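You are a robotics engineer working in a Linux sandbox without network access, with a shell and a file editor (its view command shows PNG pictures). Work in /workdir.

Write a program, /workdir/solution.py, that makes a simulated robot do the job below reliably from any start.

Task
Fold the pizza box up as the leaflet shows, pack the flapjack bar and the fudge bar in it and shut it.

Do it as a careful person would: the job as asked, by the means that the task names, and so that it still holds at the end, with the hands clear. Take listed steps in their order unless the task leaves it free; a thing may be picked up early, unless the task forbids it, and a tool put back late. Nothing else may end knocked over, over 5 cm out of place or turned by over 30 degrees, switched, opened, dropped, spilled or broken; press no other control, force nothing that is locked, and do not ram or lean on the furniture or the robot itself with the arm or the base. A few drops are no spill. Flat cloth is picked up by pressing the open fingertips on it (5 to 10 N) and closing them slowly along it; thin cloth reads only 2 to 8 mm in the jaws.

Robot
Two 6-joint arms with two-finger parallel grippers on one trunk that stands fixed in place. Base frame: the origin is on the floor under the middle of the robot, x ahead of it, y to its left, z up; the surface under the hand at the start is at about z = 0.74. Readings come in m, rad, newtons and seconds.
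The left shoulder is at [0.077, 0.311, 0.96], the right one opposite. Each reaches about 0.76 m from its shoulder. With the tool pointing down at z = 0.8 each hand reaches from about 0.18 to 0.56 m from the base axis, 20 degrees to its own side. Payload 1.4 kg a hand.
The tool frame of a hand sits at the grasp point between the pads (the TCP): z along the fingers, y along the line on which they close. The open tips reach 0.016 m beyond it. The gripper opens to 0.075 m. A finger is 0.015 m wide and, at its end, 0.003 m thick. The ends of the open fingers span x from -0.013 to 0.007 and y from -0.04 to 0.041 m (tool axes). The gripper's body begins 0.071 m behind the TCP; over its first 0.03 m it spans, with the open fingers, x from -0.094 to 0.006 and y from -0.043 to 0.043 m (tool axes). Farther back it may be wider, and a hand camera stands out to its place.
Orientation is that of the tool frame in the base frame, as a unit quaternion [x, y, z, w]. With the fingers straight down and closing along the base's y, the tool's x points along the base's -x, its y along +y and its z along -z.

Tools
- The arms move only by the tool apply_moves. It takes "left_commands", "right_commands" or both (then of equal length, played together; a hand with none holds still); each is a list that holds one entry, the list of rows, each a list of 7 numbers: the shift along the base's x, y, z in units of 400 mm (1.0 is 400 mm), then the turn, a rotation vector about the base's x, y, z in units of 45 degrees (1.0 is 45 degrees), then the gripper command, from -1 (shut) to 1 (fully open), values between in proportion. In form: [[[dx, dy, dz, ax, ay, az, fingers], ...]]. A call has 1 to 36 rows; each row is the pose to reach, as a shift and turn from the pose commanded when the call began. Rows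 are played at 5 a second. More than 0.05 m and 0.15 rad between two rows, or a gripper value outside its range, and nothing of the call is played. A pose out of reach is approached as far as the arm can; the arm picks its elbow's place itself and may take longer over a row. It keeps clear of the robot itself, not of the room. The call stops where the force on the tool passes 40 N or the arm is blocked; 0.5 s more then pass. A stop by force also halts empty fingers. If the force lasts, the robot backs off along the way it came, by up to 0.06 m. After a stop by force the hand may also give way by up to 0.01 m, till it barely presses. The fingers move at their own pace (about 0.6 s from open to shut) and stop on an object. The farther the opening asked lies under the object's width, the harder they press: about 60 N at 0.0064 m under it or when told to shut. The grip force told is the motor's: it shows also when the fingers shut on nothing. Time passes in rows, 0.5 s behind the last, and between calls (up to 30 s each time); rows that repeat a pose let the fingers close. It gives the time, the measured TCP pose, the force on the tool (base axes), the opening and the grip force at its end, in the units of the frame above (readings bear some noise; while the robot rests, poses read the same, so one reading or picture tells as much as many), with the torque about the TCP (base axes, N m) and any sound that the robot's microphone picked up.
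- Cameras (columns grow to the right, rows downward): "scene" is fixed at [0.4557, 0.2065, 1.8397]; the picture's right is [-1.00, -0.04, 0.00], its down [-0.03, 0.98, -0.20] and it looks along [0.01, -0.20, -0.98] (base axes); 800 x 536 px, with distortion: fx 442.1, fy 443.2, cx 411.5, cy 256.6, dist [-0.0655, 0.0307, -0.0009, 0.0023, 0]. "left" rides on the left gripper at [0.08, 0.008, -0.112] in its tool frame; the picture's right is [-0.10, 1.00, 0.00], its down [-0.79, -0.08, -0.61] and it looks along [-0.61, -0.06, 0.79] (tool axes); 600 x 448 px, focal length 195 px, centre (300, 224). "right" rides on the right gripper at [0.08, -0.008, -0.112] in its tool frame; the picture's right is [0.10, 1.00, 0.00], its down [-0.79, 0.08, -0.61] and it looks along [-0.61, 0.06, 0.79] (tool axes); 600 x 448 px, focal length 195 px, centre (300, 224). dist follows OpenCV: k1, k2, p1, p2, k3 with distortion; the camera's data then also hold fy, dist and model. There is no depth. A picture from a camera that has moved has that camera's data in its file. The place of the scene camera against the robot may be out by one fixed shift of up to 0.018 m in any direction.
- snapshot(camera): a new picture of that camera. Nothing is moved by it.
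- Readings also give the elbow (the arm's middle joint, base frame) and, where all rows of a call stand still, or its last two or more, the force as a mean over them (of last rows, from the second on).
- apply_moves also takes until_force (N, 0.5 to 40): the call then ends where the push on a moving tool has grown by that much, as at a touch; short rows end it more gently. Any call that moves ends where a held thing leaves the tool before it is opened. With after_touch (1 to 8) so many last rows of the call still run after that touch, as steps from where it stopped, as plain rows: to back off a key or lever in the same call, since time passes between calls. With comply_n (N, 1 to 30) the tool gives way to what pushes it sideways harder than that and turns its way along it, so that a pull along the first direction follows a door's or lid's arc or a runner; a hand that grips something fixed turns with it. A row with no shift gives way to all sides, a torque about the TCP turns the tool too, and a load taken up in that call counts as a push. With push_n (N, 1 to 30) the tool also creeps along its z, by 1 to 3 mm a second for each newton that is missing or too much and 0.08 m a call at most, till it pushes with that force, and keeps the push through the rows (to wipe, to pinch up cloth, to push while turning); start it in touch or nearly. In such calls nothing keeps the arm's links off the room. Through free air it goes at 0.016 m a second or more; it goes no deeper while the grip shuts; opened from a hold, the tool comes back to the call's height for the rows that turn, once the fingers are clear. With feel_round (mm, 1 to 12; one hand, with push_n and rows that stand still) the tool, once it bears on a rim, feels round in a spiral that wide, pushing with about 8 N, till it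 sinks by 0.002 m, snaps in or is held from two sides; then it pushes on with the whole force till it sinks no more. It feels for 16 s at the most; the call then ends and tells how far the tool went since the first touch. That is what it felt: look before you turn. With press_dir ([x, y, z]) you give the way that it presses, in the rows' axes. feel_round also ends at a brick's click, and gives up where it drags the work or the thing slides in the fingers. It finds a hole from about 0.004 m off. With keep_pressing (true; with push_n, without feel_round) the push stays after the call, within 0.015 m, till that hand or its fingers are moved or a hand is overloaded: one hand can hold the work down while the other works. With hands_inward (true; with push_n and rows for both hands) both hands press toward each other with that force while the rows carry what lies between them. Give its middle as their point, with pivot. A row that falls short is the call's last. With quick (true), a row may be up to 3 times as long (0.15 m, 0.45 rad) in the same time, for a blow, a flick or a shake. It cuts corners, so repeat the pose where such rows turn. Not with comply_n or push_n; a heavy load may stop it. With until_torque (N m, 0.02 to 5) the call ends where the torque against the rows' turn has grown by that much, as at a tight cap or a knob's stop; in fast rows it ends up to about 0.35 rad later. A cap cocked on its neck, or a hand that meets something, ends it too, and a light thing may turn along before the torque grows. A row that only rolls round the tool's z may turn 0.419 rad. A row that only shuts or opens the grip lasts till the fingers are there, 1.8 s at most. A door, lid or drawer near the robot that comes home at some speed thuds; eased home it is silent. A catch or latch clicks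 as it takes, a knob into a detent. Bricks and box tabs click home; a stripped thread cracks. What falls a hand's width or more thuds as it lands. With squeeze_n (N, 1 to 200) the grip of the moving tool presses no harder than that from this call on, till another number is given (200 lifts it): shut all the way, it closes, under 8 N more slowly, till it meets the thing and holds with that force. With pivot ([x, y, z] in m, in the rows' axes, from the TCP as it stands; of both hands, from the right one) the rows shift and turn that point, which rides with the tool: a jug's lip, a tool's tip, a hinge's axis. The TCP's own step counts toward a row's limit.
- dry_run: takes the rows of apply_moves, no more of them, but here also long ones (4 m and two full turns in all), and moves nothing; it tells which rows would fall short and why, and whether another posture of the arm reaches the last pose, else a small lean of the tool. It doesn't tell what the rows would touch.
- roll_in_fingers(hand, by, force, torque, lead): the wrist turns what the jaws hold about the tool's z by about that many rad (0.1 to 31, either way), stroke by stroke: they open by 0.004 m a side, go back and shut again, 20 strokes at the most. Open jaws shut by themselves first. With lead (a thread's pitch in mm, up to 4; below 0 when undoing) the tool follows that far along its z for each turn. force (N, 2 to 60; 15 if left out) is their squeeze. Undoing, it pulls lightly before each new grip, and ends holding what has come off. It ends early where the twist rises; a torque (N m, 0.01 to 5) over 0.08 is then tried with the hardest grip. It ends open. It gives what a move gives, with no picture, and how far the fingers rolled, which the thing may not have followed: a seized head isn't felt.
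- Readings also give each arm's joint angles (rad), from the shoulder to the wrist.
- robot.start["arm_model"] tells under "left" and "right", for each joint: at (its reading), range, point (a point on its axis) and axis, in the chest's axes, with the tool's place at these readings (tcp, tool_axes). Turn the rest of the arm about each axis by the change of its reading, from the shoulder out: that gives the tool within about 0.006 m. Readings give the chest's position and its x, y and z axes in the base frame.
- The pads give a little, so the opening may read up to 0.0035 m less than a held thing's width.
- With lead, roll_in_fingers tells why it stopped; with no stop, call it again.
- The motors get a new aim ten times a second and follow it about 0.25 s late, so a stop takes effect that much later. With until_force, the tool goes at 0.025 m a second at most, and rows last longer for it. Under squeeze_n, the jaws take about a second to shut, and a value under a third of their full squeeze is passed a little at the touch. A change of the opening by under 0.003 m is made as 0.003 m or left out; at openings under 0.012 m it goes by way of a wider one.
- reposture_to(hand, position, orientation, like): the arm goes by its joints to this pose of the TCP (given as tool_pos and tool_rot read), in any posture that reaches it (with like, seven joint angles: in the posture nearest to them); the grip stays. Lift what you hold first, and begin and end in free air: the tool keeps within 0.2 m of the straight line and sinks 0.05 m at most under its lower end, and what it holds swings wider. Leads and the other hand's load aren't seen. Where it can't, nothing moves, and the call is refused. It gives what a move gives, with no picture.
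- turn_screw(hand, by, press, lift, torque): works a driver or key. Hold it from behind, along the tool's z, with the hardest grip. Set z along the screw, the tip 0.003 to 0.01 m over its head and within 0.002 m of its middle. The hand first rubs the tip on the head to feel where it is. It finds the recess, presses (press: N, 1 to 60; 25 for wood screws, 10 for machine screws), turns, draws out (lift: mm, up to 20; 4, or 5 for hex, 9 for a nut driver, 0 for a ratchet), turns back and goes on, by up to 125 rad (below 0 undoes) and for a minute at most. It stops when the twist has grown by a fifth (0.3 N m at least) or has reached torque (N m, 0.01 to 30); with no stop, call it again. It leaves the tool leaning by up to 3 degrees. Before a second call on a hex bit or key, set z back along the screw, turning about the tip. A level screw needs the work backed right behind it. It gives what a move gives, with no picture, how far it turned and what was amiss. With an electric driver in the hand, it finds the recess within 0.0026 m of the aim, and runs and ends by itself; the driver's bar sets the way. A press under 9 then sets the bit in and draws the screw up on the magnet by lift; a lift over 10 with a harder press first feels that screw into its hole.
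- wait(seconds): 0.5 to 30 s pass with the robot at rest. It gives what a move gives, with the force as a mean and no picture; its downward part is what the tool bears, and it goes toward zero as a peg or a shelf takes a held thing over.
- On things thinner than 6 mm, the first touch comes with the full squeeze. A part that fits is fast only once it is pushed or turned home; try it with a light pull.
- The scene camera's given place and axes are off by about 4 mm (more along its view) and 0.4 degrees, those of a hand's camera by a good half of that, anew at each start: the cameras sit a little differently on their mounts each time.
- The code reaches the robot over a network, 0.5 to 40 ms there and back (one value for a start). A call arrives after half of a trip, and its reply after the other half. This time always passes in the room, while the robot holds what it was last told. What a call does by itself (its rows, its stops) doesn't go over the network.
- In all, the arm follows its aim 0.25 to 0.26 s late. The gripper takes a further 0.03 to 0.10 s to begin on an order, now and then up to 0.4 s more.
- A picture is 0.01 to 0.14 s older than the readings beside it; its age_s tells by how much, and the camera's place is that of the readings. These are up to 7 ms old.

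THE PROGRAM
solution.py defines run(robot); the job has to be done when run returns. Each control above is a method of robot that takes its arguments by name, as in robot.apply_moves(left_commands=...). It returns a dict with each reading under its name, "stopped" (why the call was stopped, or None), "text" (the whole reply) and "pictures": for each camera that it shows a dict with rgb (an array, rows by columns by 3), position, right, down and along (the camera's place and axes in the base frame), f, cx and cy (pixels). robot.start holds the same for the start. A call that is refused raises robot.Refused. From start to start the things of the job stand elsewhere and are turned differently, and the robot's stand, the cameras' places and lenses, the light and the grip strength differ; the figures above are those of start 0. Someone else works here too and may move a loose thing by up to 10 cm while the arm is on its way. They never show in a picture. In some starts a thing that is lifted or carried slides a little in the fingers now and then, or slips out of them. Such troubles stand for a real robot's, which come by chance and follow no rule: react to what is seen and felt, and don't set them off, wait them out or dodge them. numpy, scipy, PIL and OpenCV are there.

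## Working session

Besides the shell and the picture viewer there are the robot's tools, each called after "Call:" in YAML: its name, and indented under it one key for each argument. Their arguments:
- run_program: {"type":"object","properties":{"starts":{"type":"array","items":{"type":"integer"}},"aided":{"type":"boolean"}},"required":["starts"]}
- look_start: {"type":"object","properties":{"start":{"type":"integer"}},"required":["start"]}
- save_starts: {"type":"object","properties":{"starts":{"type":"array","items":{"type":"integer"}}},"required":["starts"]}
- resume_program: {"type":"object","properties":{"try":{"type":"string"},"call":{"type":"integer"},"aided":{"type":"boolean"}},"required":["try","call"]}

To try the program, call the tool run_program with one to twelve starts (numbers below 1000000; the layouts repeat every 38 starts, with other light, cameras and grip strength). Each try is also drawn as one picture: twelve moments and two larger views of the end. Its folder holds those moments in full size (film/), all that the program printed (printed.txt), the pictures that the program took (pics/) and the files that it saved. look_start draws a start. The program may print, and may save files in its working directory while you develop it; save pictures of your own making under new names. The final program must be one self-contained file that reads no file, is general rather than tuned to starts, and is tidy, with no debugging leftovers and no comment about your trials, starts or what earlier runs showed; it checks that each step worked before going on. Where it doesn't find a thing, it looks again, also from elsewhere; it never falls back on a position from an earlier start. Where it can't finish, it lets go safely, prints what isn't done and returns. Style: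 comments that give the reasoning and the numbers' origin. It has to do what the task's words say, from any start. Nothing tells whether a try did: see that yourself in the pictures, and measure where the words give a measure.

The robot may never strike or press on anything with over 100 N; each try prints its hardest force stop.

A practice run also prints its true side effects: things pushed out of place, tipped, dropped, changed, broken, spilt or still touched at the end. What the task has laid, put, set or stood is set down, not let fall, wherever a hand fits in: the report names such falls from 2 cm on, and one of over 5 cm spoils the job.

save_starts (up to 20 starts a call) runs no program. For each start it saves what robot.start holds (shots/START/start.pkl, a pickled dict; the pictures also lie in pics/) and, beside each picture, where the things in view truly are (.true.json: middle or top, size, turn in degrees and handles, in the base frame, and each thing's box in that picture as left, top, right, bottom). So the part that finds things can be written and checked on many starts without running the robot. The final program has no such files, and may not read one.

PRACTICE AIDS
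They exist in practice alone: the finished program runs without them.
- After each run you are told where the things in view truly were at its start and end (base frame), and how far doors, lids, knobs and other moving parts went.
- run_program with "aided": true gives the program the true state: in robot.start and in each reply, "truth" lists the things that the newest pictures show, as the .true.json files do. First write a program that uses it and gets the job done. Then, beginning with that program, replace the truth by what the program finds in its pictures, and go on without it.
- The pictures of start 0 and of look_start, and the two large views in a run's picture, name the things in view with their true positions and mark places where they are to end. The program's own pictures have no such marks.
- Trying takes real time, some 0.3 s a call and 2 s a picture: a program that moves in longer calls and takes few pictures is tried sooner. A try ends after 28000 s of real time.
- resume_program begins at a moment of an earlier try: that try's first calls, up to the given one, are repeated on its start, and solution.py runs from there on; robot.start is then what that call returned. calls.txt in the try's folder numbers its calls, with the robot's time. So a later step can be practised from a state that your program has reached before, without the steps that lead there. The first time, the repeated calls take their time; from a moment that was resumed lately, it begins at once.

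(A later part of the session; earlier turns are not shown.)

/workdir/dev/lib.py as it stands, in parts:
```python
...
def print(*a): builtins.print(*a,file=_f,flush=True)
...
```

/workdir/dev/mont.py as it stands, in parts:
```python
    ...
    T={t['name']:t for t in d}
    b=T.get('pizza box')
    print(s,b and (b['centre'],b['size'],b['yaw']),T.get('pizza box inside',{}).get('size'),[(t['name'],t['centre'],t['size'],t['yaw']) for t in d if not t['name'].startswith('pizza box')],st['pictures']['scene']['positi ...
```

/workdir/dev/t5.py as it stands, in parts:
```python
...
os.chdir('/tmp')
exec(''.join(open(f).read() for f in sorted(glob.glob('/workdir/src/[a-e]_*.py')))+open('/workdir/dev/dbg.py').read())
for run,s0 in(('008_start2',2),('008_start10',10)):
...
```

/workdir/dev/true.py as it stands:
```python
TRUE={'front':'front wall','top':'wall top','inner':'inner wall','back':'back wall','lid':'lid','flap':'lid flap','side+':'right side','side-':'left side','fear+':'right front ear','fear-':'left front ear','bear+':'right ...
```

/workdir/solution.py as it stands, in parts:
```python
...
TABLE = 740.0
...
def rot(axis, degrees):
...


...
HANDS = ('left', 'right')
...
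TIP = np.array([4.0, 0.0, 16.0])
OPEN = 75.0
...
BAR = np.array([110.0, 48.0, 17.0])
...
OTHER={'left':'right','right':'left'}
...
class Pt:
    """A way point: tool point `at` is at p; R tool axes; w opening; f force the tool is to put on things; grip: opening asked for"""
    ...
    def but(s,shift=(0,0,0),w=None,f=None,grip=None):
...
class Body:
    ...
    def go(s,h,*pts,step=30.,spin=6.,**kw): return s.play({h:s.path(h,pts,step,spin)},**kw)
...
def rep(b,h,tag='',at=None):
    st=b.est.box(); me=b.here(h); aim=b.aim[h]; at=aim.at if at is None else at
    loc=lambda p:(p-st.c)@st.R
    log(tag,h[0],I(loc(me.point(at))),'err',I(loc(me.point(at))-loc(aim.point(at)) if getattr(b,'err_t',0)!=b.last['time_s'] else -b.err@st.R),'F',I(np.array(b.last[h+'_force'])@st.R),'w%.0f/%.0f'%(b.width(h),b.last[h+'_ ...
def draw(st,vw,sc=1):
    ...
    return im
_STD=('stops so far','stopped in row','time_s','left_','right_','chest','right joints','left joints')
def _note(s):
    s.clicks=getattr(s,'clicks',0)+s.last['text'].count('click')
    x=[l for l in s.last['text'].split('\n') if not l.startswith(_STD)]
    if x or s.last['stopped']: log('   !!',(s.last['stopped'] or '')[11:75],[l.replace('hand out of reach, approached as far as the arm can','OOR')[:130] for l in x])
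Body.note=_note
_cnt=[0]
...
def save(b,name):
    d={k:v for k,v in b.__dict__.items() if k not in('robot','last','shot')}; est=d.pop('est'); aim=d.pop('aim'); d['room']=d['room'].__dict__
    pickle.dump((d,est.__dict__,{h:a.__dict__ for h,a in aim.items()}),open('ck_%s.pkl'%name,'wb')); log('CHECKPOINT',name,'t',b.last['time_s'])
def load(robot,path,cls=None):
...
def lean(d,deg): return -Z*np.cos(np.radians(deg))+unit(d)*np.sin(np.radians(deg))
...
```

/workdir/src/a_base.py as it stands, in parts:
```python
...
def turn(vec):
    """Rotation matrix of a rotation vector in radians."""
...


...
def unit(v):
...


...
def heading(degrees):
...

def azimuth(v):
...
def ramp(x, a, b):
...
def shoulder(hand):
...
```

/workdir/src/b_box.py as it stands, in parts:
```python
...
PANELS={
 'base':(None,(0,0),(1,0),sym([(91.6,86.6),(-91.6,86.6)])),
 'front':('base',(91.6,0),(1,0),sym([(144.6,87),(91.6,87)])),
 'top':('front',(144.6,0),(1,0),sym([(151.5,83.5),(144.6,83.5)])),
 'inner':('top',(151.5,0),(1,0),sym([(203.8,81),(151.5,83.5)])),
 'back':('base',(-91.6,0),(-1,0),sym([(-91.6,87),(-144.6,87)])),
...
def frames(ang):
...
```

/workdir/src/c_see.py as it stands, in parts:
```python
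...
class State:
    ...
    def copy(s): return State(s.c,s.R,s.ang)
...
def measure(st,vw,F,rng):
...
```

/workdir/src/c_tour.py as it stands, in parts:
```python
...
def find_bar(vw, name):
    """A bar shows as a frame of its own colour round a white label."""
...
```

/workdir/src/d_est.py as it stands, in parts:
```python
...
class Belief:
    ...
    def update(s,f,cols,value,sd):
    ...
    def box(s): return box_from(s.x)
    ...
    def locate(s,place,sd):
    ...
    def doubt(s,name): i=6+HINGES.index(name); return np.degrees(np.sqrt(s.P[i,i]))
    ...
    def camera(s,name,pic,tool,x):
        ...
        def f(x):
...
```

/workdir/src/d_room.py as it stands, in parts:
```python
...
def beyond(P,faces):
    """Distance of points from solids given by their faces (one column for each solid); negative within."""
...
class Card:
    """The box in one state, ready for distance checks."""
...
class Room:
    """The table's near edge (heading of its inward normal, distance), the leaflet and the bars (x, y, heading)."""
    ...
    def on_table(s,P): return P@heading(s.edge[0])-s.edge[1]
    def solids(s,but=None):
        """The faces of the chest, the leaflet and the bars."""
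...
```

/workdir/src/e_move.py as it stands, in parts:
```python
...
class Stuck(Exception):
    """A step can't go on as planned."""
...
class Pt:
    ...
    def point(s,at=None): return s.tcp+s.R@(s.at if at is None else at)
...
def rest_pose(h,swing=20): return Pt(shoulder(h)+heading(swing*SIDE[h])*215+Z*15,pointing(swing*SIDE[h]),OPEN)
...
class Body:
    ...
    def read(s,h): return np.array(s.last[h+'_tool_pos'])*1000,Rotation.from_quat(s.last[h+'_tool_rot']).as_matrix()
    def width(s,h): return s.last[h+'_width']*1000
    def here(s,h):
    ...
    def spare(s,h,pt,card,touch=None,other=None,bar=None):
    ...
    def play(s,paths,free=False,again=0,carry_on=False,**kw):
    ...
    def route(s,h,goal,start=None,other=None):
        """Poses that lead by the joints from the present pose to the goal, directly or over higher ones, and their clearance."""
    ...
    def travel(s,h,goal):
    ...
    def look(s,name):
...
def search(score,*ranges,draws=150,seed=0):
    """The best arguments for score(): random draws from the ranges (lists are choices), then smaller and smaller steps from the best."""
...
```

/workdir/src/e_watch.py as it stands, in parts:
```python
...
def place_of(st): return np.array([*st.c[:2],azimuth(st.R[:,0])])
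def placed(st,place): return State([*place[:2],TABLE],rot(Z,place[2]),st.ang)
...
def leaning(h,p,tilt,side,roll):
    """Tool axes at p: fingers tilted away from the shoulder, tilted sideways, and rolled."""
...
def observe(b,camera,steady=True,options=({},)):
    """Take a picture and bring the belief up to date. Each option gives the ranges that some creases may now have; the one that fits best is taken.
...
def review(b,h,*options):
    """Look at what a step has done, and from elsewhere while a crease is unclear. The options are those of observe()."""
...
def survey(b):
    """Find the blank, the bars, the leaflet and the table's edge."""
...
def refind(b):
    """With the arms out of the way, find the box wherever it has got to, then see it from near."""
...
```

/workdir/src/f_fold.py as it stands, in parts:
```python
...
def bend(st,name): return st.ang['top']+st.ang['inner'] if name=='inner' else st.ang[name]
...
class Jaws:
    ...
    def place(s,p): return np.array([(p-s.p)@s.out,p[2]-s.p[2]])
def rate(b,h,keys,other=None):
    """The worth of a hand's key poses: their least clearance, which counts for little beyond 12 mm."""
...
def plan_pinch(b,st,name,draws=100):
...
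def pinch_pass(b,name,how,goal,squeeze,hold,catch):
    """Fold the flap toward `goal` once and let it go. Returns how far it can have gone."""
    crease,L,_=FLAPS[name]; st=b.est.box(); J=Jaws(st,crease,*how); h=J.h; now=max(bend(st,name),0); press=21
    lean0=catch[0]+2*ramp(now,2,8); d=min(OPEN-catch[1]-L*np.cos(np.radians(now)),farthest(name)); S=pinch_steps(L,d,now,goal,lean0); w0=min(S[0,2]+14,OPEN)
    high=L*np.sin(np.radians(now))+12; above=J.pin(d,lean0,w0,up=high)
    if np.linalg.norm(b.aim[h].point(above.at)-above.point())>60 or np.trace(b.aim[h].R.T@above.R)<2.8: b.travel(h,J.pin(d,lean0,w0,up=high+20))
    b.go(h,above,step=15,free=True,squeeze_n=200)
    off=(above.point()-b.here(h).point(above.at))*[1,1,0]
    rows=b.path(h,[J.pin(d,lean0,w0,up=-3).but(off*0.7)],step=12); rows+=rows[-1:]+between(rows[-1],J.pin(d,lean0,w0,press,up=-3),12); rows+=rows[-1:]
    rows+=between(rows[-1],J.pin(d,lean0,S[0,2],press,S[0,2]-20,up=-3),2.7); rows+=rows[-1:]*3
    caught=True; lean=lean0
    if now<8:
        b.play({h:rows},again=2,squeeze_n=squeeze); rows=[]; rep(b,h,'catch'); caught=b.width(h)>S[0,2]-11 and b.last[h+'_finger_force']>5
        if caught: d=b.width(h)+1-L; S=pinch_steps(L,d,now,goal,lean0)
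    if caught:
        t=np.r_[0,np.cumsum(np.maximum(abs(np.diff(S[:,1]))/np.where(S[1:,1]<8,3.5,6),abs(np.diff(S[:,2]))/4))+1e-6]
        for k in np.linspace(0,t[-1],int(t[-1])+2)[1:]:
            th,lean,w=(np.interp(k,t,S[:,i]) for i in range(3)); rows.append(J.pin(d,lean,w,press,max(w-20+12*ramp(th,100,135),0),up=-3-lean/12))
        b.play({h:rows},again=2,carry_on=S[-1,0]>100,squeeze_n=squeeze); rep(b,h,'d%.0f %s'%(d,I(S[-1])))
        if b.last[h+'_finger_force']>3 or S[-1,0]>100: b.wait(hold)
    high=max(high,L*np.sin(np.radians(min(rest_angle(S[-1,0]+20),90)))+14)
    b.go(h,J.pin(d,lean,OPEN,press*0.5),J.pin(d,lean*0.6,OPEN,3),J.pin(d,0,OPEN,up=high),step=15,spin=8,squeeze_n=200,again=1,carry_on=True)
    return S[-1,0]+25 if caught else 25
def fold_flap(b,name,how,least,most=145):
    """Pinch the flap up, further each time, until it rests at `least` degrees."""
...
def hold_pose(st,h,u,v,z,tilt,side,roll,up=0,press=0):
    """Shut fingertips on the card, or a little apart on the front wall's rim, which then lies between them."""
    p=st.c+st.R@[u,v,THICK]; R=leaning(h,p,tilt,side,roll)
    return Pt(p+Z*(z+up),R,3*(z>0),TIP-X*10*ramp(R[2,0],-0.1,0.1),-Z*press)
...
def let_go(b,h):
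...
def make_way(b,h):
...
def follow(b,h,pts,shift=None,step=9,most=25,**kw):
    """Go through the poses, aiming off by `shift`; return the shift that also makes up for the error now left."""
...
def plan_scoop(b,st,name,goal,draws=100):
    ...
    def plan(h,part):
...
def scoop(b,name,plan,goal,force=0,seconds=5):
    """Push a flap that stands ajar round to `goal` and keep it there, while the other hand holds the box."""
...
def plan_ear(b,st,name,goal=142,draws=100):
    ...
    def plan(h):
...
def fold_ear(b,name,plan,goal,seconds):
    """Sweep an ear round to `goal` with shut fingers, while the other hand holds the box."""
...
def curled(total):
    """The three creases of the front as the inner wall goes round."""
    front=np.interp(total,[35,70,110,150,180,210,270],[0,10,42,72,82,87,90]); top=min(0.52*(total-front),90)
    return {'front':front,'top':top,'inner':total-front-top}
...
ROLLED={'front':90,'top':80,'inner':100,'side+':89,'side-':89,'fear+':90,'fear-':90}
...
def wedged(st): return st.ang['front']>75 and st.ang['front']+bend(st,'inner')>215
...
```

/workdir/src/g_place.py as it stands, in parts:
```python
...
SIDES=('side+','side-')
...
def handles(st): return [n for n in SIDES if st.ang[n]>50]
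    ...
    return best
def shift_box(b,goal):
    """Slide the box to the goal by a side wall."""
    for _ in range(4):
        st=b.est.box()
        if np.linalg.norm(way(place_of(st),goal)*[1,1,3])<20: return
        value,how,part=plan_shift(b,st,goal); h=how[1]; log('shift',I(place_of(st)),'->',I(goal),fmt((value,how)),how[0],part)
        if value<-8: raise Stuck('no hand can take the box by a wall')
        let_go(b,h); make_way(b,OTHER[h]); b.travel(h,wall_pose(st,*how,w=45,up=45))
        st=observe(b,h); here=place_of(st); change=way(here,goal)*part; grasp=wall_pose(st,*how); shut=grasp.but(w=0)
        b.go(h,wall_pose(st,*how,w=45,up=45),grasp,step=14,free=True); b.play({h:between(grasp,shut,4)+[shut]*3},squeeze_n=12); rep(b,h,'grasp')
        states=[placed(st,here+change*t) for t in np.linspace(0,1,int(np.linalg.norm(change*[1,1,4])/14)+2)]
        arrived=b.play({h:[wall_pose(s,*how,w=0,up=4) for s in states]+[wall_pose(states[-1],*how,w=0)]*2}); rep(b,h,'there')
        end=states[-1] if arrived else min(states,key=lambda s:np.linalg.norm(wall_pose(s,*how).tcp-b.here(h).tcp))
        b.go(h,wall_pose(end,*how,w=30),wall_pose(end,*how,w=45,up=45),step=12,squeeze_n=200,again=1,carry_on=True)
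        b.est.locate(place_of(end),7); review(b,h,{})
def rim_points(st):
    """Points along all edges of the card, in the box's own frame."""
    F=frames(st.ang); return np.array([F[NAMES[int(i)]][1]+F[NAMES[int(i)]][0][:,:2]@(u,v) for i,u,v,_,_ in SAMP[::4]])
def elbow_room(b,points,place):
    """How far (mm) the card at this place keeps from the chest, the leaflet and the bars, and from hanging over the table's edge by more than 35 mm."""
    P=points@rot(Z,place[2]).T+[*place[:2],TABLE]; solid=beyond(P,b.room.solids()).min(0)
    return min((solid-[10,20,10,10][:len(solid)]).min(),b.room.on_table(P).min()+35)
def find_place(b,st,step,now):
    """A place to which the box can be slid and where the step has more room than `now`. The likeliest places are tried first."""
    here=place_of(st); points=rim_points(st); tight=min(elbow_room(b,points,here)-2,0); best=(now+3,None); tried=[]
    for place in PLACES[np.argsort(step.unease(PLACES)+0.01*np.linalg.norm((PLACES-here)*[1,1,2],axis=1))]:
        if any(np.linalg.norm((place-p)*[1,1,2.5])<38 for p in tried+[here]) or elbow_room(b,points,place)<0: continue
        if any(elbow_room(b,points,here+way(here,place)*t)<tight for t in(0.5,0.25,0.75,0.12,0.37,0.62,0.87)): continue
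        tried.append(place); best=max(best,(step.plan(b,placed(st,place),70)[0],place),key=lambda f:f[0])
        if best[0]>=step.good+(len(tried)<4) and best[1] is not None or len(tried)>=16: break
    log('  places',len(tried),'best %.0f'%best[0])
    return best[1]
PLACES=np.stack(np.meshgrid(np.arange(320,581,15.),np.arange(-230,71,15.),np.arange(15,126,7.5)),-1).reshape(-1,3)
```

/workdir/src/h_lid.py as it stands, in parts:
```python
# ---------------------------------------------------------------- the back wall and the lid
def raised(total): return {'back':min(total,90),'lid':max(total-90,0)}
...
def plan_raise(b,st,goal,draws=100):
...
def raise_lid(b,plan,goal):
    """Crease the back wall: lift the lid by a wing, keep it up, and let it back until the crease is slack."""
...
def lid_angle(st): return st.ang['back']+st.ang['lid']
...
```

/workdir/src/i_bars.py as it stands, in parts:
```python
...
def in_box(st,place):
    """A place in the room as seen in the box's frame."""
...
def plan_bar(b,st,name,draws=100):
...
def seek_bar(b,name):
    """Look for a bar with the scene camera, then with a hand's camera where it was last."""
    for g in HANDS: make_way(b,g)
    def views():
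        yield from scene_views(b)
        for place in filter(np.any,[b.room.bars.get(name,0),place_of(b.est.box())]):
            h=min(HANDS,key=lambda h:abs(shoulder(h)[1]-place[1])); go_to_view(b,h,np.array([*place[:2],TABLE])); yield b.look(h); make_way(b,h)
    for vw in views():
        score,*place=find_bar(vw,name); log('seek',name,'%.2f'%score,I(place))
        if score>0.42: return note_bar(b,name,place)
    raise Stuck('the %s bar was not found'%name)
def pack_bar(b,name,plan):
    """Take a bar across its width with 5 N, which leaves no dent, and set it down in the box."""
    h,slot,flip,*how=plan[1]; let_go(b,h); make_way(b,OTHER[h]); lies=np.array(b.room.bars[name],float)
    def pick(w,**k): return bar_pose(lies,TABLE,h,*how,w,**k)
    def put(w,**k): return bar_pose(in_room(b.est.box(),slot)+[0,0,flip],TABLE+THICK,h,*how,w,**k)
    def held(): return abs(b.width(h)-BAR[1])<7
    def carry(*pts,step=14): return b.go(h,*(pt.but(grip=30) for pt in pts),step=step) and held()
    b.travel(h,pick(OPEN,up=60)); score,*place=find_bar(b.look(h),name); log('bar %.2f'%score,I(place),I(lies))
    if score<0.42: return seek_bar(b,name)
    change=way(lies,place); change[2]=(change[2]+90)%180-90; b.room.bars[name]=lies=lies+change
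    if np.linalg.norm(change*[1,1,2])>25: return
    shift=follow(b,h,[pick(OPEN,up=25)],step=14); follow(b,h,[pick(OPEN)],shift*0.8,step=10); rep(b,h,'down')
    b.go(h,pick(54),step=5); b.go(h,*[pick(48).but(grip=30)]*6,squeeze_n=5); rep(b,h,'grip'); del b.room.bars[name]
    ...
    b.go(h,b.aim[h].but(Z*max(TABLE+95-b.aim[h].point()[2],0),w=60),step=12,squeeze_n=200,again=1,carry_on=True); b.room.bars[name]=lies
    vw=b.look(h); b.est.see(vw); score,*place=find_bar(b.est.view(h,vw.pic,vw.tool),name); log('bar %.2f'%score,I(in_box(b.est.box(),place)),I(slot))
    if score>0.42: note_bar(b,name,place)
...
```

```bash
cd /workdir; cat > src/j_job.py <<'E'
# ---------------------------------------------------------------- the job
# plan(body, state, draws) gives (worth, ...); do(body, plan) carries it out; a plan worth less than `good` asks for a better place; `unease` ranks the places.
Step=namedtuple('Step','name plan do good unease')
EARS,WINGS=('bear+','bear-','fear+','fear-'),('wing+','wing-')
def pinching(name,least,most,good,unease):
    return Step('pinch '+name,lambda b,st,draws:plan_pinch(b,st,name,draws),lambda b,plan:fold_flap(b,name,plan[1],least,most),good,unease)
def scooping(verb,name,unease,goal,force,seconds):
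    return Step(verb+name,lambda b,st,draws:plan_scoop(b,st,name,goal,draws),lambda b,plan:scoop(b,name,plan,goal,force,seconds),8,unease)
def sweeping(verb,name,unease,goal,seconds):
    return Step(verb+name,lambda b,st,draws:plan_ear(b,st,name,goal,draws),lambda b,plan:fold_ear(b,name,plan,goal,seconds),7,unease)
def next_step(b):
    """The first thing that is still to be done. An angle that is aimed for is eased by 2 degrees with each go, down to what will just do."""
    st=b.est.box(); a=st.ang
    def lacks(step,name,aim,least): return a[name]<max(aim-2*b.tries[step+name],least)
    if not b.locked:
        if not handles(st): return pinching(max(SIDES,key=lambda n:plan_pinch(b,st,n)[0]+a[n]-3*b.tries['pinch '+n]),52,145,0,FOR_TRAY)
        for n in SIDES:
            if a[n]<23: return pinching(n,23,145,8,FOR_TRAY)
        for n in SIDES:
            if max(a['fear'+n[-1]],a['bear'+n[-1]])<30 and lacks('crease ',n,83,76): return scooping('crease ',n,FOR_TRAY,150,24,4)
        for n in EARS:
            if lacks('turn ',n,*((84,74) if n[0]=='b' else (76,70))): return sweeping('turn ',n,FOR_TRAY,*((160,4) if n[0]=='b' else (142,2)))
        if a['front']+bend(st,'inner')<24: return pinching('inner',24,78,-6,FOR_TRAY)
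        for n in SIDES:
            if not wedged(st) and lacks('true ',n,85,79): return scooping('true ',n,FOR_TRAY,102,0,1)
        return Step('roll the front',plan_roll,roll_over,7,FOR_TRAY)
    if lid_angle(st)<11:
        for n in EARS[:2]:
            if lacks('true ',n,88,82): return sweeping('true ',n,FOR_TRAY,166,4)
        for n in WINGS:
            if a[n]<23: return pinching(n,23,145,8,FOR_WINGS)
        for n in WINGS:
            if lacks('crease ',n,89,83): return scooping('crease ',n,FOR_WINGS,158,0,5)
        if a['flap']<27: return pinching('flap',27,80,7,FOR_LID)
        return Step('raise the back',lambda b,st,draws:plan_raise(b,st,80,draws),lambda b,plan:raise_lid(b,plan,80),5,FOR_LID)
    for n in BARS:
        if n not in b.room.bars and n not in b.packed: return Step('find the '+n,lambda b,st,draws:(0,),lambda b,plan:seek_bar(b,n),0,None)
        if n not in b.packed: return Step('pack the '+n,lambda b,st,draws:plan_bar(b,st,n,draws),lambda b,plan:pack_bar(b,n,plan),-99,FOR_LID)
    if lid_angle(st)<174 or a['flap']<80: return Step('shut the lid',plan_shut,shut_lid,8,FOR_LID)
def take_step(b,step):
    """Plan the step, move the box first if that gives the hands more room, and do it."""
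    st=b.est.box(); plan=step.plan(b,st,100)
    if plan[0]<step.good: plan=max(plan,step.plan(b,st,220),key=lambda f:f[0])
    if plan[0]<step.good and handles(st) and b.tries['shift for '+step.name]<2:
        log(step.name,'only %.0f'%plan[0]); b.tries['shift for '+step.name]+=1; place=find_place(b,st,step,plan[0])
        if place is not None: return shift_box(b,place)
    b.tries[step.name]+=1; told(b,step,plan)
    if plan[0]<-14: raise Stuck('there is no room for it')
    step.do(b,plan)
def come_clear(b):
    """End all pushing and lift both hands off the work."""
    for h in HANDS:
        let_go(b,h); pt=b.here(h)
        if pt.point(TIP)[2]<TABLE+70: pt=pt.but(w=max(pt.w,20)); b.go(h,pt,pt.but(Z*(TABLE+80-pt.point(TIP)[2])),step=14,squeeze_n=200,again=1,carry_on=True)
def do_job(b):
    """Returns what could not be done, or None."""
    survey(b); lost=False; troubles=0
    while troubles<25:
        try:
            if lost: lost=False; refind(b)
            step=next_step(b)
            if step is None: return None
            if b.tries[step.name]>=6: break
            take_step(b,step)
        except Stuck as why: log('STUCK',why); troubles+=1; lost=isinstance(why,Lost); come_clear(b)
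    return next_step(b).name
def run(robot):
    b=Body(robot); work(b)
def work(b):
    try: left=do_job(b)
    except(Stuck,b.robot.Refused) as why: left=str(why)
    come_clear(b)
    for h in HANDS:
        if b.room: b.play({h:b.route(h,rest_pose(h))[1]},squeeze_n=200)
    print('Not done: %s, and what follows it.'%left if left else 'The box is folded, packed and shut.')
E
cat > dev/dbg.py <<'E'
import pickle,builtins,os,time
np.set_printoptions(suppress=True,linewidth=200,precision=1)
TRUE={'front':'front wall','top':'wall top','inner':'inner wall','back':'back wall','lid':'lid','flap':'lid flap','side+':'right side','side-':'left side','fear+':'right front ear','fear-':'left front ear','bear+':'right back ear','bear-':'left back ear','wing+':'right lid wing','wing-':'left lid wing'}
_f=open('out.txt','w')
def log(*a): builtins.print(*a,file=_f,flush=True)
def I(v): return ','.join('%.0f'%x for x in np.ravel(v)).replace('-0','0')
def I1(v): return ','.join('%.1f'%x for x in np.ravel(v))
def fmt(r): return '%.0f:'%r[0]+','.join(x[0] if isinstance(x,str) else I(x) for x in r[1])
def tdict(r): return {t['name'].replace('pizza box ',''):t for t in r.get('truth',[])}
def tang(r):
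    T=tdict(r); return {n:T[m]['now'] for n,m in TRUE.items() if m in T}
def truth_state(r):
    T=tdict(r)
    if 'pizza box' not in T: return None
    c=np.array(T['pizza box']['centre'])*1000; a=T['pizza box']['yaw']-90
    st=State([c[0],c[1],740],rot(Z,a),tang(r)); st.tilt=T['pizza box']['tilt']
    A=[];Bq=[]
    for n in('front','back','side+','side-'):
        if TRUE[n] in T: A.append([*PANELS[n][1],0]); Bq.append(np.array(T[TRUE[n]]['pivot'])*1000)
    if len(A)>=3 and st.tilt<1:
        A=np.array(A+[[0,0,0]]);Bq=np.array(Bq+[c]); a=A[:,0]+1j*A[:,1]; b=Bq[:,0]+1j*Bq[:,1]
        th=np.angle(((b-b.mean())*np.conj(a-a.mean())).sum()); cc=b.mean()-a.mean()*np.exp(1j*th)
        st.c[:2]=cc.real,cc.imag; st.R=turn([0,0,th])
    return st
_was={}; _shot=[None]; _cnt=[0]; _priors=[]
def tell(r): _shot[0]=r; _priors.clear()
def tstr(r):
    st=truth_state(r); out=[]
    for k,v in tang(r).items():
        if abs(v-_was.get(k,0))>=1.5: out.append('%s=%.0f'%(k,v)); _was[k]=v
    if st:
        B=np.r_[st.c[:2],azimuth(st.R[:,0])]
        if (abs(B-_was.get('B',0))>[4,4,2]).any(): out.append('B'+I(B)); _was['B']=B
        if st.tilt: out.append('TILT%s'%st.tilt)
    return ' '.join(out)
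def rep(b,h,tag='',at=None):
    st=b.est.box(); me=b.here(h); aim=b.aim[h]; at=aim.at if at is None else at
    loc=lambda p:(p-st.c)@st.R
    log('   ',tag,h[0],I(loc(me.point(at))),'e',I(loc(me.point(at))-loc(aim.point(at)) if getattr(b,'err_t',0)!=b.last['time_s'] else -b.err@st.R),'F',I(np.array(b.last[h+'_force'])@st.R),'w%.0f/%.0f'%(b.width(h),b.last[h+'_finger_force']),'|',tstr(b.last))
def draw(st,vw,sc=1):
    im=cv2.resize(vw.pic['rgb'][...,::-1],None,fx=sc,fy=sc); A=measure(st,vw,st.frames(),3)
    if A is None: return im
    E,q,n,idx,sil,ppm,d,good=A
    for qq,s,g in zip(q,sil,good): cv2.circle(im,tuple(int(x) for x in (qq+0.5)*sc),1,((255,0,0) if s else (255,255,0)) if g else (0,0,255),-1)
    return im
_STD=('stops so far','stopped in row','time_s','left_','right_','chest','right joints','left joints')
_note0=Body.note
def _note(s):
    _note0(s)
    x=[l for l in s.last['text'].split('\n') if not l.startswith(_STD)]
    if x or s.last['stopped']: log('   !!',(s.last['stopped'] or '').replace('the force on the tool passed its','').replace('; the commanded p','|')[11:62],[l.replace('hand out of reach, approached as far as the arm can','OOR')[:130] for l in x] or '')
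Body.note=_note
_see0=Belief.see
def _see(s,vw,*a,**k):
    _priors.append((s.x.copy(),s.P.copy(),a,k)); return _see0(s,vw,*a,**k)
Belief.see=_see
def record(b,vw,seen):
    _cnt[0]+=1; st=b.est.box(); T=truth_state(_shot[0]); bad=[]
    vw.p,vw.R=b.est.camera(vw.name,vw.pic,vw.tool,b.est.x)
    if T:
        d=way(place_of(T),place_of(st))
        if (abs(d)>[9,9,2]).any(): bad.append('B'+I(d))
    bad+=['%s:%.0f~%.0f'%(n,st.ang[n],b.est.doubt(n)) for n,a in tang(_shot[0]).items() if abs(st.ang[n]-a)>(4.5 if n not in('top','inner') else 12)]
    im=draw(st,vw); cv2.putText(im,'v%d'%_cnt[0],(250,16),0,0.55,(0,255,255),1); cv2.imwrite('v%03d_%s.jpg'%(_cnt[0],vw.name),im,[1,80])
    pickle.dump((vw.name,{**vw.pic,'rgb':cv2.imencode('.png',vw.pic['rgb'])[1]},vw.tool,[(x,P.astype(np.float32),a,k) for x,P,a,k in _priors[:3]],T and(place_of(T),T.ang)),open('v%03d.pkl'%_cnt[0],'wb'))
    log('  v%d%s'%(_cnt[0],vw.name[0]),{True:'',False:'FAIL',None:'none'}[seen],'%.2f/%d'%(vw.share,vw.count),tstr(_shot[0]) if T else '~'+bstr(st),'ERR '+' '.join(bad) if bad else '')
_bel={}
def bstr(st):
    out=[]
    for k,v in st.ang.items():
        if abs(v-_bel.get(k,0))>=2.5: out.append('%s=%.0f'%(k,v)); _bel[k]=v
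    if (abs(place_of(st)-_bel.get('B',0))>[5,5,2]).any(): out.append('B'+I(place_of(st))); _bel['B']=place_of(st)
    return ' '.join(out)
_n=[0]
def told(b,step,plan):
    log('#%s'%step.name,fmt(plan) if len(plan)>1 and plan[1] else plan[0],'hold '+I(plan[2]) if len(plan)>2 and plan[2] else '','t%.0f cpu%.0f'%(b.last['time_s'],time.process_time()))
_take0=take_step
def take_step(b,step):
    _n[0]+=1; save(b,str(_n[0])); log('@%d %s'%(_n[0],b.last['time_s'])); _take0(b,step)
def save(b,name):
    d={k:v for k,v in b.__dict__.items() if k not in('robot','last','vw')}; est=d.pop('est'); aim=d.pop('aim'); d['room']=d['room'].__dict__
    pickle.dump((d,est.__dict__,{h:a.__dict__ for h,a in aim.items()}),open('ck_%s.pkl'%name,'wb'))
def load(robot,path):
    b=Body.__new__(Body); d,e,aim=pickle.load(open(path,'rb')); b.__dict__.update(d); b.robot=robot; b.last=robot.start
    r=Room.__new__(Room); r.__dict__.update(b.room); b.room=r
    b.est=Belief.__new__(Belief); b.est.__dict__.update(e); b.aim={}
    for h,a in aim.items(): b.aim[h]=Pt.__new__(Pt); b.aim[h].__dict__.update(a)
    return b
def resume(robot,run,n):
    global survey
    import glob
    b=load(robot,glob.glob('/workdir/runs/%03d_*'%run)[0]+'/ck_%d.pkl'%n); survey=lambda b:None; _n[0]=n-1; return b
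E
cat > dev/off.py <<'E'
import pickle,glob,json,sys,time
exec(''.join(open(f).read() for f in sorted(glob.glob('/workdir/src/[a-y]_*.py'))))
np.set_printoptions(suppress=True,linewidth=200,precision=1)
I=lambda v:','.join('%.0f'%x for x in np.ravel(v))
log=lambda *a:None
LAY=pickle.load(open('/workdir/dev/layouts.pkl','rb')); LAY[14]['edge']=(0,175); LAY[29]['edge']=(-45,172); LAY[34]['edge']=(-45,122); LAY[27]['edge']=(-45,125)
class R0: pass
def body(k):
    r=R0(); r.start=pickle.load(open(f'/workdir/shots/{k}/start.pkl','rb')); b=Body(r); L=LAY[k]; b.room=Room(L['edge'],L['leaf'],dict(L['bars']))
    b.est.x[:2]=L['box'][:2]; b.est.x[5]=np.radians(L['box'][2]); b.aim={h:rest_pose(h) for h in HANDS}; return b
def fmt(r): return '%.0f:'%r[0]+','.join(x[0] if isinstance(x,str) else I(x) for x in r[1])
def at(place,ang={}): return State([*place[:2],TABLE],rot(Z,place[2]),ang)
E
cat > dev/t20.py <<'E'
exec(open('/workdir/dev/off.py').read())
W={'side+':88,'side-':88,'bear+':92,'bear-':92,**ROLLED,'wing+':92,'wing-':92,'flap':40,'back':22}
for k in LAY:
    b=body(k); st=b.est.box(); r=[plan_pinch(b,st,n) for n in SIDES]; pl=(430,-130,90) if LAY[k]['edge'][0]>-20 else (430,-130,75)
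    print(k,*(fmt(x) for x in r),'room %.0f'%elbow_room(b,rim_points(st),place_of(st)),'|',*('%s %.0f:%s'%(I(LAY[k]['bars'][n]),(x:=plan_bar(b,at(pl,W),n))[0],x[1][0][0]+I(x[1][4:])) for n in BARS),flush=True)
E
time python3 dev/t20.py
```

```text
0 12:r,1,-0,-9 13:r,-1,-5,0 room -4 | 533,101,121 5:l-0,-31,5 609,224,173 5:l-0,-31,5
1 12:r,1,3,-7 13:r,-1,1,-0 room -35 | 337,70,-144 7:r0,-17,0 563,134,123 4:l0,-34,8
2 13:r,1,1,-0 13:r,-1,2,-0 room -0 | 594,215,-124 5:l0,-31,4 683,70,73 -69:r-25,53,-12
3 7:r,1,3,-35 11:r,-1,-31,-17 room 12 | 592,110,-95 4:l-0,-29,8 674,19,-139 -8:r3,-52,-0
4 13:r,1,-19,-0 13:r,-1,-13,-1 room 15 | 650,298,-121 5:l-1,-35,6 669,141,-150 4:l-0,-40,9
5 11:r,1,-5,-16 12:r,-1,-47,-4 room -29 | 450,160,-120 5:r-0,-32,5 621,150,104 5:l-0,-34,-6
6 -20:r,1,-29,36 -20:r,-1,3,37 room -14 | 420,98,2 6:r-0,-14,6 494,229,-23 4:l0,-34,7
8 13:r,1,1,-0 13:r,-1,1,-0 room 7 | 618,-24,30 4:r-7,-34,-6 673,123,-129 -24:r25,-60,10
9 13:r,1,2,-0 13:r,-1,1,-0 room 26 | 570,179,94 4:l0,-41,-7 670,77,99 -54:l25,53,-12
10 13:r,1,3,-3 13:r,-1,1,-0 room 10 | 584,187,-2 5:l-1,-27,7 717,48,-7 -10:l-15,-52,1
11 13:r,1,2,-0 13:r,-1,1,-0 room -2 | 502,139,-36 5:l-1,-27,7 599,2,-126 3:r4,-30,12
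12 13:r,1,4,-0 13:r,-1,1,-0 room 2 | 540,-28,136 -3:l25,-42,7 672,-162,-21 -9:r-1,-34,8
13 13:r,1,6,-0 -16:r,-1,31,-0 room -11 | 459,143,-34 5:l-1,-27,7 693,10,-80 -91:l-25,-60,12
14 -18:r,1,7,24 10:l,1,12,-25 room 5 | 477,87,-7 5:r1,-23,6 516,217,120 4:l0,-34,8
15 13:r,1,2,-0 13:r,-1,1,-0 room -16 | 591,108,-151 5:l0,-31,4 470,36,-6 6:r-0,-11,6
16 12:r,1,-2,-7 13:r,-1,1,-0 room -13 | 295,195,30 5:r0,-15,7 592,143,103 5:l1,-31,-7
17 -18:r,-1,1,20 1:r,-1,-45,-40 room 52 | 348,101,-95 6:r-0,-5,5 582,195,95 5:l1,-31,-7
18 13:r,1,4,-0 13:r,-1,1,-0 room -10 | 492,161,-122 5:l-0,-31,5 583,69,-179 5:l-0,-31,5
19 13:r,1,4,-0 13:r,-1,1,-0 room 49 | 603,250,-25 5:l-1,-27,7 697,121,144 -1:l2,-48,5
20 8:r,1,42,-9 12:r,-1,36,-1 room 21 | 369,93,178 7:r0,-17,0 511,202,54 4:l-1,-33,7
21 13:r,1,2,-0 13:r,-1,1,-0 room 14 | 610,226,-43 5:l-1,-27,7 703,18,-155 -20:r-3,-60,8
22 13:r,1,28,-1 13:r,-1,1,-0 room -3 | 581,-79,174 5:r0,-26,5 506,96,-142 5:r-2,-29,3
23 13:r,1,4,-0 13:r,-1,1,-0 room 18 | 534,136,-25 5:l-1,-27,7 595,-25,1 3:r-7,-26,10
24 12:r,1,37,-1 13:r,-1,22,-1 room -28 | 496,137,18 5:l-1,-27,7 640,-6,-104 -3:r22,-42,12
25 13:r,1,4,-0 13:r,-1,1,-0 room 49 | 485,147,31 4:r-1,-36,-5 565,117,-134 -4:l25,-33,-0
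26 -1:r,1,67,-27 13:r,-1,-0,0 room 11 | 431,183,121 4:l0,-34,8 575,191,79 5:l0,-31,-6
27 13:r,1,-2,-3 13:r,-1,2,-0 room 14 | 604,123,158 5:l-0,-31,5 723,187,107 -108:l0,51,-12
28 13:r,1,-3,-4 13:r,-1,-0,0 room 10 | 535,74,81 5:l1,-28,-7 677,-158,107 -112:l25,53,-12
29 12:r,1,0,-9 13:r,-1,1,-0 room -10 | 417,118,-122 6:r0,-20,5 642,1,-149 -7:r25,-47,1
30 13:r,1,-0,0 8:r,-1,-35,-8 room -13 | 423,124,145 5:l-0,-31,5 568,81,155 5:l-0,-30,6
31 13:r,1,2,-0 13:r,-1,1,-0 room -10 | 579,79,-151 5:l0,-31,4 662,-33,-43 -6:l-24,-44,4
32 13:r,1,2,-0 13:r,-1,1,-0 room -27 | 511,172,45 5:l-1,-27,7 670,117,-12 4:l-2,-41,8
33 13:r,1,2,-0 12:r,-1,-47,-2 room -12 | 558,104,-144 5:l1,-30,4 660,70,-165 3:l-4,-41,9
34 -17:r,-1,-70,4 12:r,-1,33,-0 room 49 | 586,119,-119 4:l1,-28,8 607,-99,18 5:r-0,-28,-6
35 -19:r,-1,15,25 -20:r,-1,3,37 room 19 | 442,86,-58 6:r-1,-1,6 543,187,-178 4:l0,-34,8
36 -1:r,1,46,14 7:r,-1,46,5 room 25 | 485,116,-30 5:l-1,-27,7 537,-71,82 1:r-21,-30,7
37 11:r,1,-4,-16 13:r,-1,-28,-1 room -46 | 440,118,-70 5:r1,-28,4 584,145,30 4:l-1,-33,7
real	1m23.058s
user	0m54.426s
sys	0m0.104s
```

```bash
cd /workdir; cat > dev/t21.py <<'E'
exec(open('/workdir/dev/off.py').read())
for k in LAY:
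    b=body(k); st=b.est.box(); P=rim_points(st)@st.R.T+st.c; s=beyond(P,b.room.solids()).min(0); e=b.room.on_table(P)
    print(k,I(s),'edge %.0f at'%e.min(),I(rim_points(st)[e.argmin()][:2]),end=' || ')
E
python3 dev/t21.py; cat dev/map?.log | wc -l
```

```text
0 59,22,6,151 edge 93 at 117,137 || 1 59,135,1,79 edge -70 at -286,127 || 2 59,176,41,52 edge -35 at -286,127 || 3 107,32,82,44 edge 136 at 137,133 || 4 59,48,170,26 edge -20 at -286,127 || 5 74,54,45,49 edge -64 at -286,127 || 6 173,6,69,186 edge 50 at 137,133 || 8 59,44,17,169 edge 48 at 86,140 || 9 59,106,90,88 edge -9 at -286,127 || 10 59,97,65,136 edge -25 at 137,133 || 11 59,54,74,8 edge 63 at -286,127 || 12 59,60,12,48 edge 51 at 86,140 || 13 59,9,115,147 edge 125 at 117,137 || 14 59,64,87,217 edge -30 at 137,133 || 15 59,75,115,60 edge -51 at -286,127 || 16 59,112,127,84 edge -48 at -286,127 || 17 167,72,76,122 edge 35 at -286,127 || 18 59,10,81,43 edge 5 at -286,127 || 19 59,73,154,142 edge 23 at -286,127 || 20 69,163,31,130 edge 5 at -286,127 || 21 59,149,118,43 edge -21 at -286,127 || 22 59,90,7,21 edge 55 at 86,140 || 23 59,52,138,28 edge 56 at -286,127 || 24 59,138,120,137 edge -63 at -286,127 || 25 59,70,113,90 edge 74 at -286,127 || 26 112,126,97,129 edge -24 at -286,127 || 27 59,134,24,147 edge 44 at 117,137 || 28 59,30,72,60 edge 69 at 117,137 || 29 59,10,17,18 edge 61 at 137,133 || 30 59,7,113,128 edge 44 at -286,127 || 31 59,34,27,3 edge -45 at -286,127 || 32 59,40,63,93 edge -62 at -286,127 || 33 59,8,51,75 edge 56 at -286,127 || 34 59,108,156,99 edge 23 at 137,133 || 35 181,42,29,157 edge -7 at -286,127 || 36 59,128,86,57 edge -10 at -286,127 || 37 68,89,53,72 edge -81 at -286,127 || 119
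```

```bash
cd /workdir; cat > dev/ed.py <<'E'
def sub(path,old_start,old_end,new):
    s=open(path).read(); i=s.index(old_start); j=s.index(old_end,i) if old_end else len(s)
    open(path,'w').write(s[:i]+new+s[j:])
def rp(path,*pairs):
    s=open(path).read()
    for a,b in pairs:
        assert a in s,a
        s=s.replace(a,b)
    open(path,'w').write(s)
A,B,C,T,D,R,M,W,F,G,H,I,J=('/workdir/src/%s.py'%n for n in'a_base b_box c_see c_tour d_est d_room e_move e_watch f_fold g_place h_lid i_bars j_job'.split())
E
python3 - <<'E'
exec(open('/workdir/dev/ed.py').read())
sub(G,'def shift_box','        value,how,part=','''def drag(b,h,start,end,press):
    """Slide a thing under the fingertips, which grip better than the table does (friction 0.7 or more against 0.55). Returns how far they went."""
    shift=follow(b,h,[start.but(Z*14)],step=14); push=(0.55*unit(end.point()-start.point())-Z)*press
    down=start.but(shift*0.7,f=-Z*press); b.go(h,down,down,step=6); before=b.here(h).point(start.at); rep(b,h,'on')
    last=end.but(shift*0.7,f=push); b.go(h,down.but(f=push),last,last,step=12); moved=b.here(h).point(start.at)-before; rep(b,h,'dragged')
    b.go(h,end.but(Z*5),end.but(Z*60),step=14); return moved
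def plan_slide(b,st,goal,draws=100):
    """The flat blank is slid by the middle of its area, 65 mm behind the middle of the floor, so that it hardly turns."""
    there=placed(st,[*goal[:2],place_of(st)[2]]); cards=[Card(st),Card(there)]
    def score(h,u,v,*lean):
        keys=[(hold_pose(s,h,u,v,0,*lean,up=up),c,('base','back')) for up in(0,50) for s,c in zip((st,there),cards)]
        return rate(b,h,keys)-0.05*np.hypot(*lean[:2])-0.01*abs(lean[2])-0.1*np.hypot(u+65,v)
    return *search(score,list(HANDS),(-120,0),(-50,50),(-20,45),(-30,30),(-100,100),draws=2*draws),there
def slide_blank(b,goal):
    value,(h,u,v,*lean),there=plan_slide(b,b.est.box(),goal); log('slide',I(place_of(b.est.box())),'->',I(goal),'%.0f'%value,h,I([u,v,*lean]))
    if value<-8: raise Stuck('no hand can slide the blank')
    make_way(b,OTHER[h]); b.travel(h,hold_pose(b.est.box(),h,u,v,0,*lean,up=60)); st=observe(b,h)
    moved=drag(b,h,*(hold_pose(s,h,u,v,0,*lean) for s in(st,there)),9)
    b.est.locate(place_of(st)+moved*[1,1,0],12); review(b,h,{})
def shift_box(b,goal):
    """Slide the box to the goal by a side wall."""
    if not handles(b.est.box()): return slide_blank(b,goal)
    for _ in range(4):
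        st=b.est.box()
        if np.linalg.norm(way(place_of(st),goal)*[1,1,3])<20: return
''')
sub(G,'def elbow_room',None,'''def elbow_room(b,points,place):
    """How far (mm) the card at this place keeps from the chest, the leaflet and each bar, and from hanging too far over the table's edge."""
    P=points@rot(Z,place[2]).T+[*place[:2],TABLE]; solid=beyond(P,b.room.solids()).min(0); edge=b.room.on_table(P)
    return np.r_[solid-[10,20,10,10][:len(solid)],edge.min()+65,edge[points[:,0]>-95].min()+25]
def find_place(b,st,step,now):
    """A place to which the box can be slid and where the step has more room than `now`. The likeliest places are tried first."""
    here=place_of(st); points=rim_points(st); tight=np.minimum(elbow_room(b,points,here)-3,0); best=(now+3,None); tried=[]
    places=PLACES if handles(st) else PLACES[PLACES[:,2]==60]*[1,1,0]+here*Z
    for place in places[np.argsort(step.unease(places)+(0.01 if handles(st) else 0.1)*np.linalg.norm((places-here)*[1,1,2],axis=1))]:
        if any(np.linalg.norm((place-p)*[1,1,2.5])<38 for p in tried+[here]) or elbow_room(b,points,place).min()<0: continue
        if any((elbow_room(b,points,here+way(here,place)*t)<tight).any() for t in(0.5,0.25,0.75,0.12,0.37,0.62,0.87)): continue
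        tried.append(place); best=max(best,(step.plan(b,placed(st,place),70)[0],place),key=lambda f:f[0])
        if best[0]>=step.good+(len(tried)<4) and best[1] is not None or len(tried)>=16: break
    log('  places',len(tried),'best %.0f'%best[0])
    return best[1]
PLACES=np.stack(np.meshgrid(np.arange(320,581,15.),np.arange(-230,71,15.),np.arange(15,126,7.5)),-1).reshape(-1,3)
''')
sub(I,'def pack_bar','def pack_bar','''def draw_poses(place,h,along,bearing,far,*lean):
    """Shut fingertips on top of a bar, and the same `far` mm nearer to the shoulder."""
    p=np.array([*place[:2],TABLE+BAR[2]])+heading(place[2])*along; R=leaning(h,p,*lean); at=TIP-X*10*ramp(R[2,0],-0.1,0.1)
    return [Pt(p+heading(azimuth(shoulder(h)-p)+bearing)*d,R,0,at) for d in(0,far)]
def plan_draw(b,st,name,draws=100):
    """A bar pulled by a point near one end swings round behind it, into line with the arm, which suits the grasp."""
    card=Card(st); lies=np.array(b.room.bars[name],float); rim=(rim_points(st)@st.R.T+st.c)*[1,1,0]+Z*TABLE
    def score(h,*how):
        start,end=draw_poses(lies,h,*how); m=min(b.spare(h,pt,card,(),bar=name) for pt in(start,end,start.but(Z*35)))
        if m<-15: return m
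        P=np.linspace(start.point(),end.point(),4)[1:]-Z*BAR[2]-heading(lies[2])*how[0]/2
        free=min(cdist(P,rim).min(),beyond(P,b.room.solids(name)).min(),b.room.on_table(P).min())-62
        return min(m,6)+0.3*min(free,0)-0.06*max(np.linalg.norm((P[-1]-shoulder(h))[:2])-540,0)-0.05*abs(abs(how[0])-25)-0.02*how[2]
    return max((search(score,[h],(-38,38),(-60,60),(50,180),(15,60),(-35,35),(-112,112),draws=3*draws) for h in HANDS),key=lambda f:f[0])
def draw_bar(b,name):
    """Bring a bar that is too far off for a grasp nearer. 4 N on its top leaves no dent."""
    value,(h,*how)=plan_draw(b,b.est.box(),name); log('draw %.0f'%value,h,I(how)); let_go(b,h); make_way(b,OTHER[h])
    b.travel(h,draw_poses(b.room.bars[name],h,*how)[0].but(Z*40))
    if sight_bar(b,h,name): b.room.bars[name]+=drag(b,h,*draw_poses(b.room.bars[name],h,*how),4)*[1,1,0]; seek_bar(b,name)
def sight_bar(b,h,name):
    """Measure the bar's place from the hand above it. False if it has been moved, so that the plan no longer holds."""
    score,*place=find_bar(b.look(h),name); lies=np.array(b.room.bars[name],float); log('bar %.2f'%score,I(place),I(lies),tbar(name))
    if score<0.42: seek_bar(b,name); return False
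    change=way(lies,place); change[2]=(change[2]+90)%180-90; b.room.bars[name]=lies+change
    return np.linalg.norm(change*[1,1,2])<30
''')
sub(I,"    h,slot,flip,*how=plan[1]","    def pick","    if plan[0]<0.5 and b.tries['pack the '+name]<4: return draw_bar(b,name)\n    h,slot,flip,*how=plan[1]; let_go(b,h); make_way(b,OTHER[h]); lies=np.array(b.room.bars[name],float)\n")
sub(I,"    b.travel(h,pick(OPEN,up=60))","    shift=follow(b,h,[pick(OPEN,up=25)]","    b.travel(h,pick(OPEN,up=60))\n    if not sight_bar(b,h,name): return\n    lies=b.room.bars[name]\n")
rp(I,("I(in_box(b.est.box(),place)),I(slot))","I(in_box(b.est.box(),place)),I(slot),tbar(name))"),("'%.2f'%score,I(place))","'%.2f'%score,I(place),tbar(name))"))
rp(J,("lambda b,st,draws:plan_bar(b,st,n,draws),lambda b,plan:pack_bar(b,n,plan),-99,FOR_LID)","lambda b,st,draws:(0,),lambda b,plan:pack_bar(b,n),0,None)"),(" and handles(st) and b.tries['shift"," and b.tries['shift"),("if plan[0]<step.good: plan=max(plan,step.plan(b,st,220),key=lambda f:f[0])","if -40<plan[0]<step.good: plan=max(plan,step.plan(b,st,220),key=lambda f:f[0])"))
rp(I,("def pack_bar(b,name,plan):","def pack_bar(b,name):"),("    if plan[0]<0.5 and b.tries['pack the '+name]<4","    plan=plan_bar(b,b.est.box(),name); log(fmt(plan))\n    if plan[0]<0.5 and b.tries['pack the '+name]<4"))
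open('/workdir/dev/dbg.py','a').write('''def tbar(name):
    t=tdict(_shot[0]).get(name+' bar'); return 'true '+I([*np.array(t['centre'])*1000,t['yaw'],t.get('tilt',0)]) if t else ''
''')
E
cat > dev/t22.py <<'E'
exec(open('/workdir/dev/off.py').read())
W={'side+':88,'side-':88,'bear+':92,'bear-':92,**ROLLED,'wing+':92,'wing-':92,'flap':40,'back':22}
for k in (2,3,8,9,10,12,13,19,21,24,25,27,28,29,31):
    b=body(k); pl=(430,-130,90) if LAY[k]['edge'][0]>-20 else (430,-130,75)
    for n in BARS:
        if plan_bar(b,at(pl,W),n)[0]<0.5:
            r=plan_draw(b,at(pl,W),n); s,e=draw_poses(np.array(b.room.bars[n]),*r[1]); print(k,I(b.room.bars[n]),fmt(r),I(e.point()),'spare %.0f'%b.spare(r[1][0],s,Card(at(pl,W)),(),bar=n),flush=True)
E
time python3 dev/t22.py
```

```text
2 683,70,73 3:l,-25,6,127,52,15,-14 554,83,757 spare 16
3 674,19,-139 2:r,19,34,163,54,28,-47 581,-136,757 spare 7
8 673,123,-129 4:l,25,-2,93,29,-20,-95 570,136,757 spare 32
9 670,77,99 3:l,-24,24,133,45,-6,-94 540,48,757 spare 27
10 717,48,-7 3:l,-26,2,151,46,-35,-107 549,101,757 spare 24
12 540,-28,136 5:l,25,-60,64,43,-0,109 526,53,757 spare 14
12 672,-162,-21 4:r,25,-7,100,52,18,-29 596,-179,757 spare 7
13 693,10,-80 3:l,-25,7,149,42,-18,-112 545,75,757 spare 27
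19 697,121,144 4:l,25,2,110,28,-28,-112 570,161,757 spare 29
21 703,18,-155 3:l,25,-1,154,59,-27,-90 542,75,757 spare 13
24 640,-6,-104 4:l,-25,3,113,44,-26,-95 541,61,757 spare 27
25 565,117,-134 4:r,30,17,105,35,-33,-53 486,7,757 spare 24
27 723,187,107 3:l,25,-7,128,40,-13,-100 592,243,757 spare 26
28 677,-158,107 4:r,25,-3,93,31,15,75 579,-154,757 spare 26
29 642,1,-149 4:l,25,-6,109,29,-35,-110 532,51,757 spare 29
31 662,-33,-43 3:r,27,20,113,44,-6,-57 598,-128,757 spare 7
real	0m42.080s
user	0m28.122s
sys	0m0.038s
```

```bash
cd /workdir; cat > dev/t23.py <<'E'
import pickle,numpy as np
M={}
for k in (0,1): M.update(pickle.load(open(f'/workdir/dev/map{k}.pkl','rb')))
print(len(M))
S={'tray':{'s+':8,'s-':8,'f+':7,'f-':7,'b+':7,'b-':7,'ro':7,'in':-6},'wings':{'pw+':8,'pw-':8,'w+':8,'w-':8},'lid':{'fl':7,'ra':5,'sh':8}}
for s,ops in S.items():
    v={p:sorted((r[o]-g,o) for o,g in ops.items()) for p,r in M.items()}
    print(s); 
    for p in sorted(v,key=lambda p:-v[p][0][0]-0.3*v[p][1][0])[:22]: print('  ',p,' '.join('%s%+.0f'%(o,x) for x,o in v[p][:3] if x<2),end=';')
    print()
E
python3 dev/t23.py
```

```text
135
tray
   (420, -96, 45) f-+1 b++1;   (420, 8, 120) ro-0;   (465, -200, 105) ro+0 s-+1;   (465, 8, 60) f--0 ro+0;   (420, -96, 75) ro-1;   (375, 60, 105) in-1 f++0 ro+0;   (420, -44, 45) f--1 b++1;   (375, -148, 45) b+-2;   (420, -96, 120) ro-2;   (375, -96, 90) ro-1 s+-1;   (375, -96, 45) b+-1 b--0;   (420, 8, 45) f--2;   (420, -148, 105) ro-3;   (420, 8, 90) ro-2 s-+0;   (420, -148, 120) ro-3;   (375, 8, 45) b+-3;   (375, -44, 90) ro-3 s++1;   (420, -96, 60) ro-2 f--1;   (375, 60, 45) b+-3;   (420, 60, 120) ro-2 b--2;   (375, -148, 30) b+-3 ro+1 b-+2;   (465, 8, 90) s--3 ro+1;
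wings
   (555, 60, 45) ;   (555, 8, 45) ;   (510, 8, 45) ;   (510, 60, 60) ;   (510, 60, 45) ;   (555, 8, 30) ;   (510, 8, 30) ;   (510, -44, 45) ;   (510, 60, 30) ;   (555, -96, 45) ;   (555, 8, 60) ;   (555, -148, 30) ;   (465, 60, 75) pw++2;   (465, 8, 60) w++1;   (555, -44, 60) w-+1 pw++2;   (510, 60, 75) pw+-2;   (510, -200, 30) pw+-2 w--2;   (510, -96, 60) pw+-5;   (555, -148, 45) w--5;   (465, 60, 45) pw+-6;   (465, 8, 45) pw+-8;   (555, -96, 60) pw+-8 w-+0 w++2;
lid
   (330, -44, 90) ;   (420, -148, 75) ;   (420, 60, 90) ;   (375, -96, 90) ;   (465, 8, 90) ;   (510, -44, 90) ;   (555, -148, 75) ;   (330, -96, 90) ;   (555, -96, 90) ;   (420, -44, 105) ;   (465, -44, 90) ;   (375, 8, 105) ;   (420, 8, 105) ;   (420, 8, 90) ;   (465, -148, 75) ;   (375, 60, 105) ;   (465, -200, 75) ;   (420, -44, 90) ;   (510, -148, 75) ;   (510, -200, 75) ;   (375, 60, 90) ;   (420, 60, 105) ;
```

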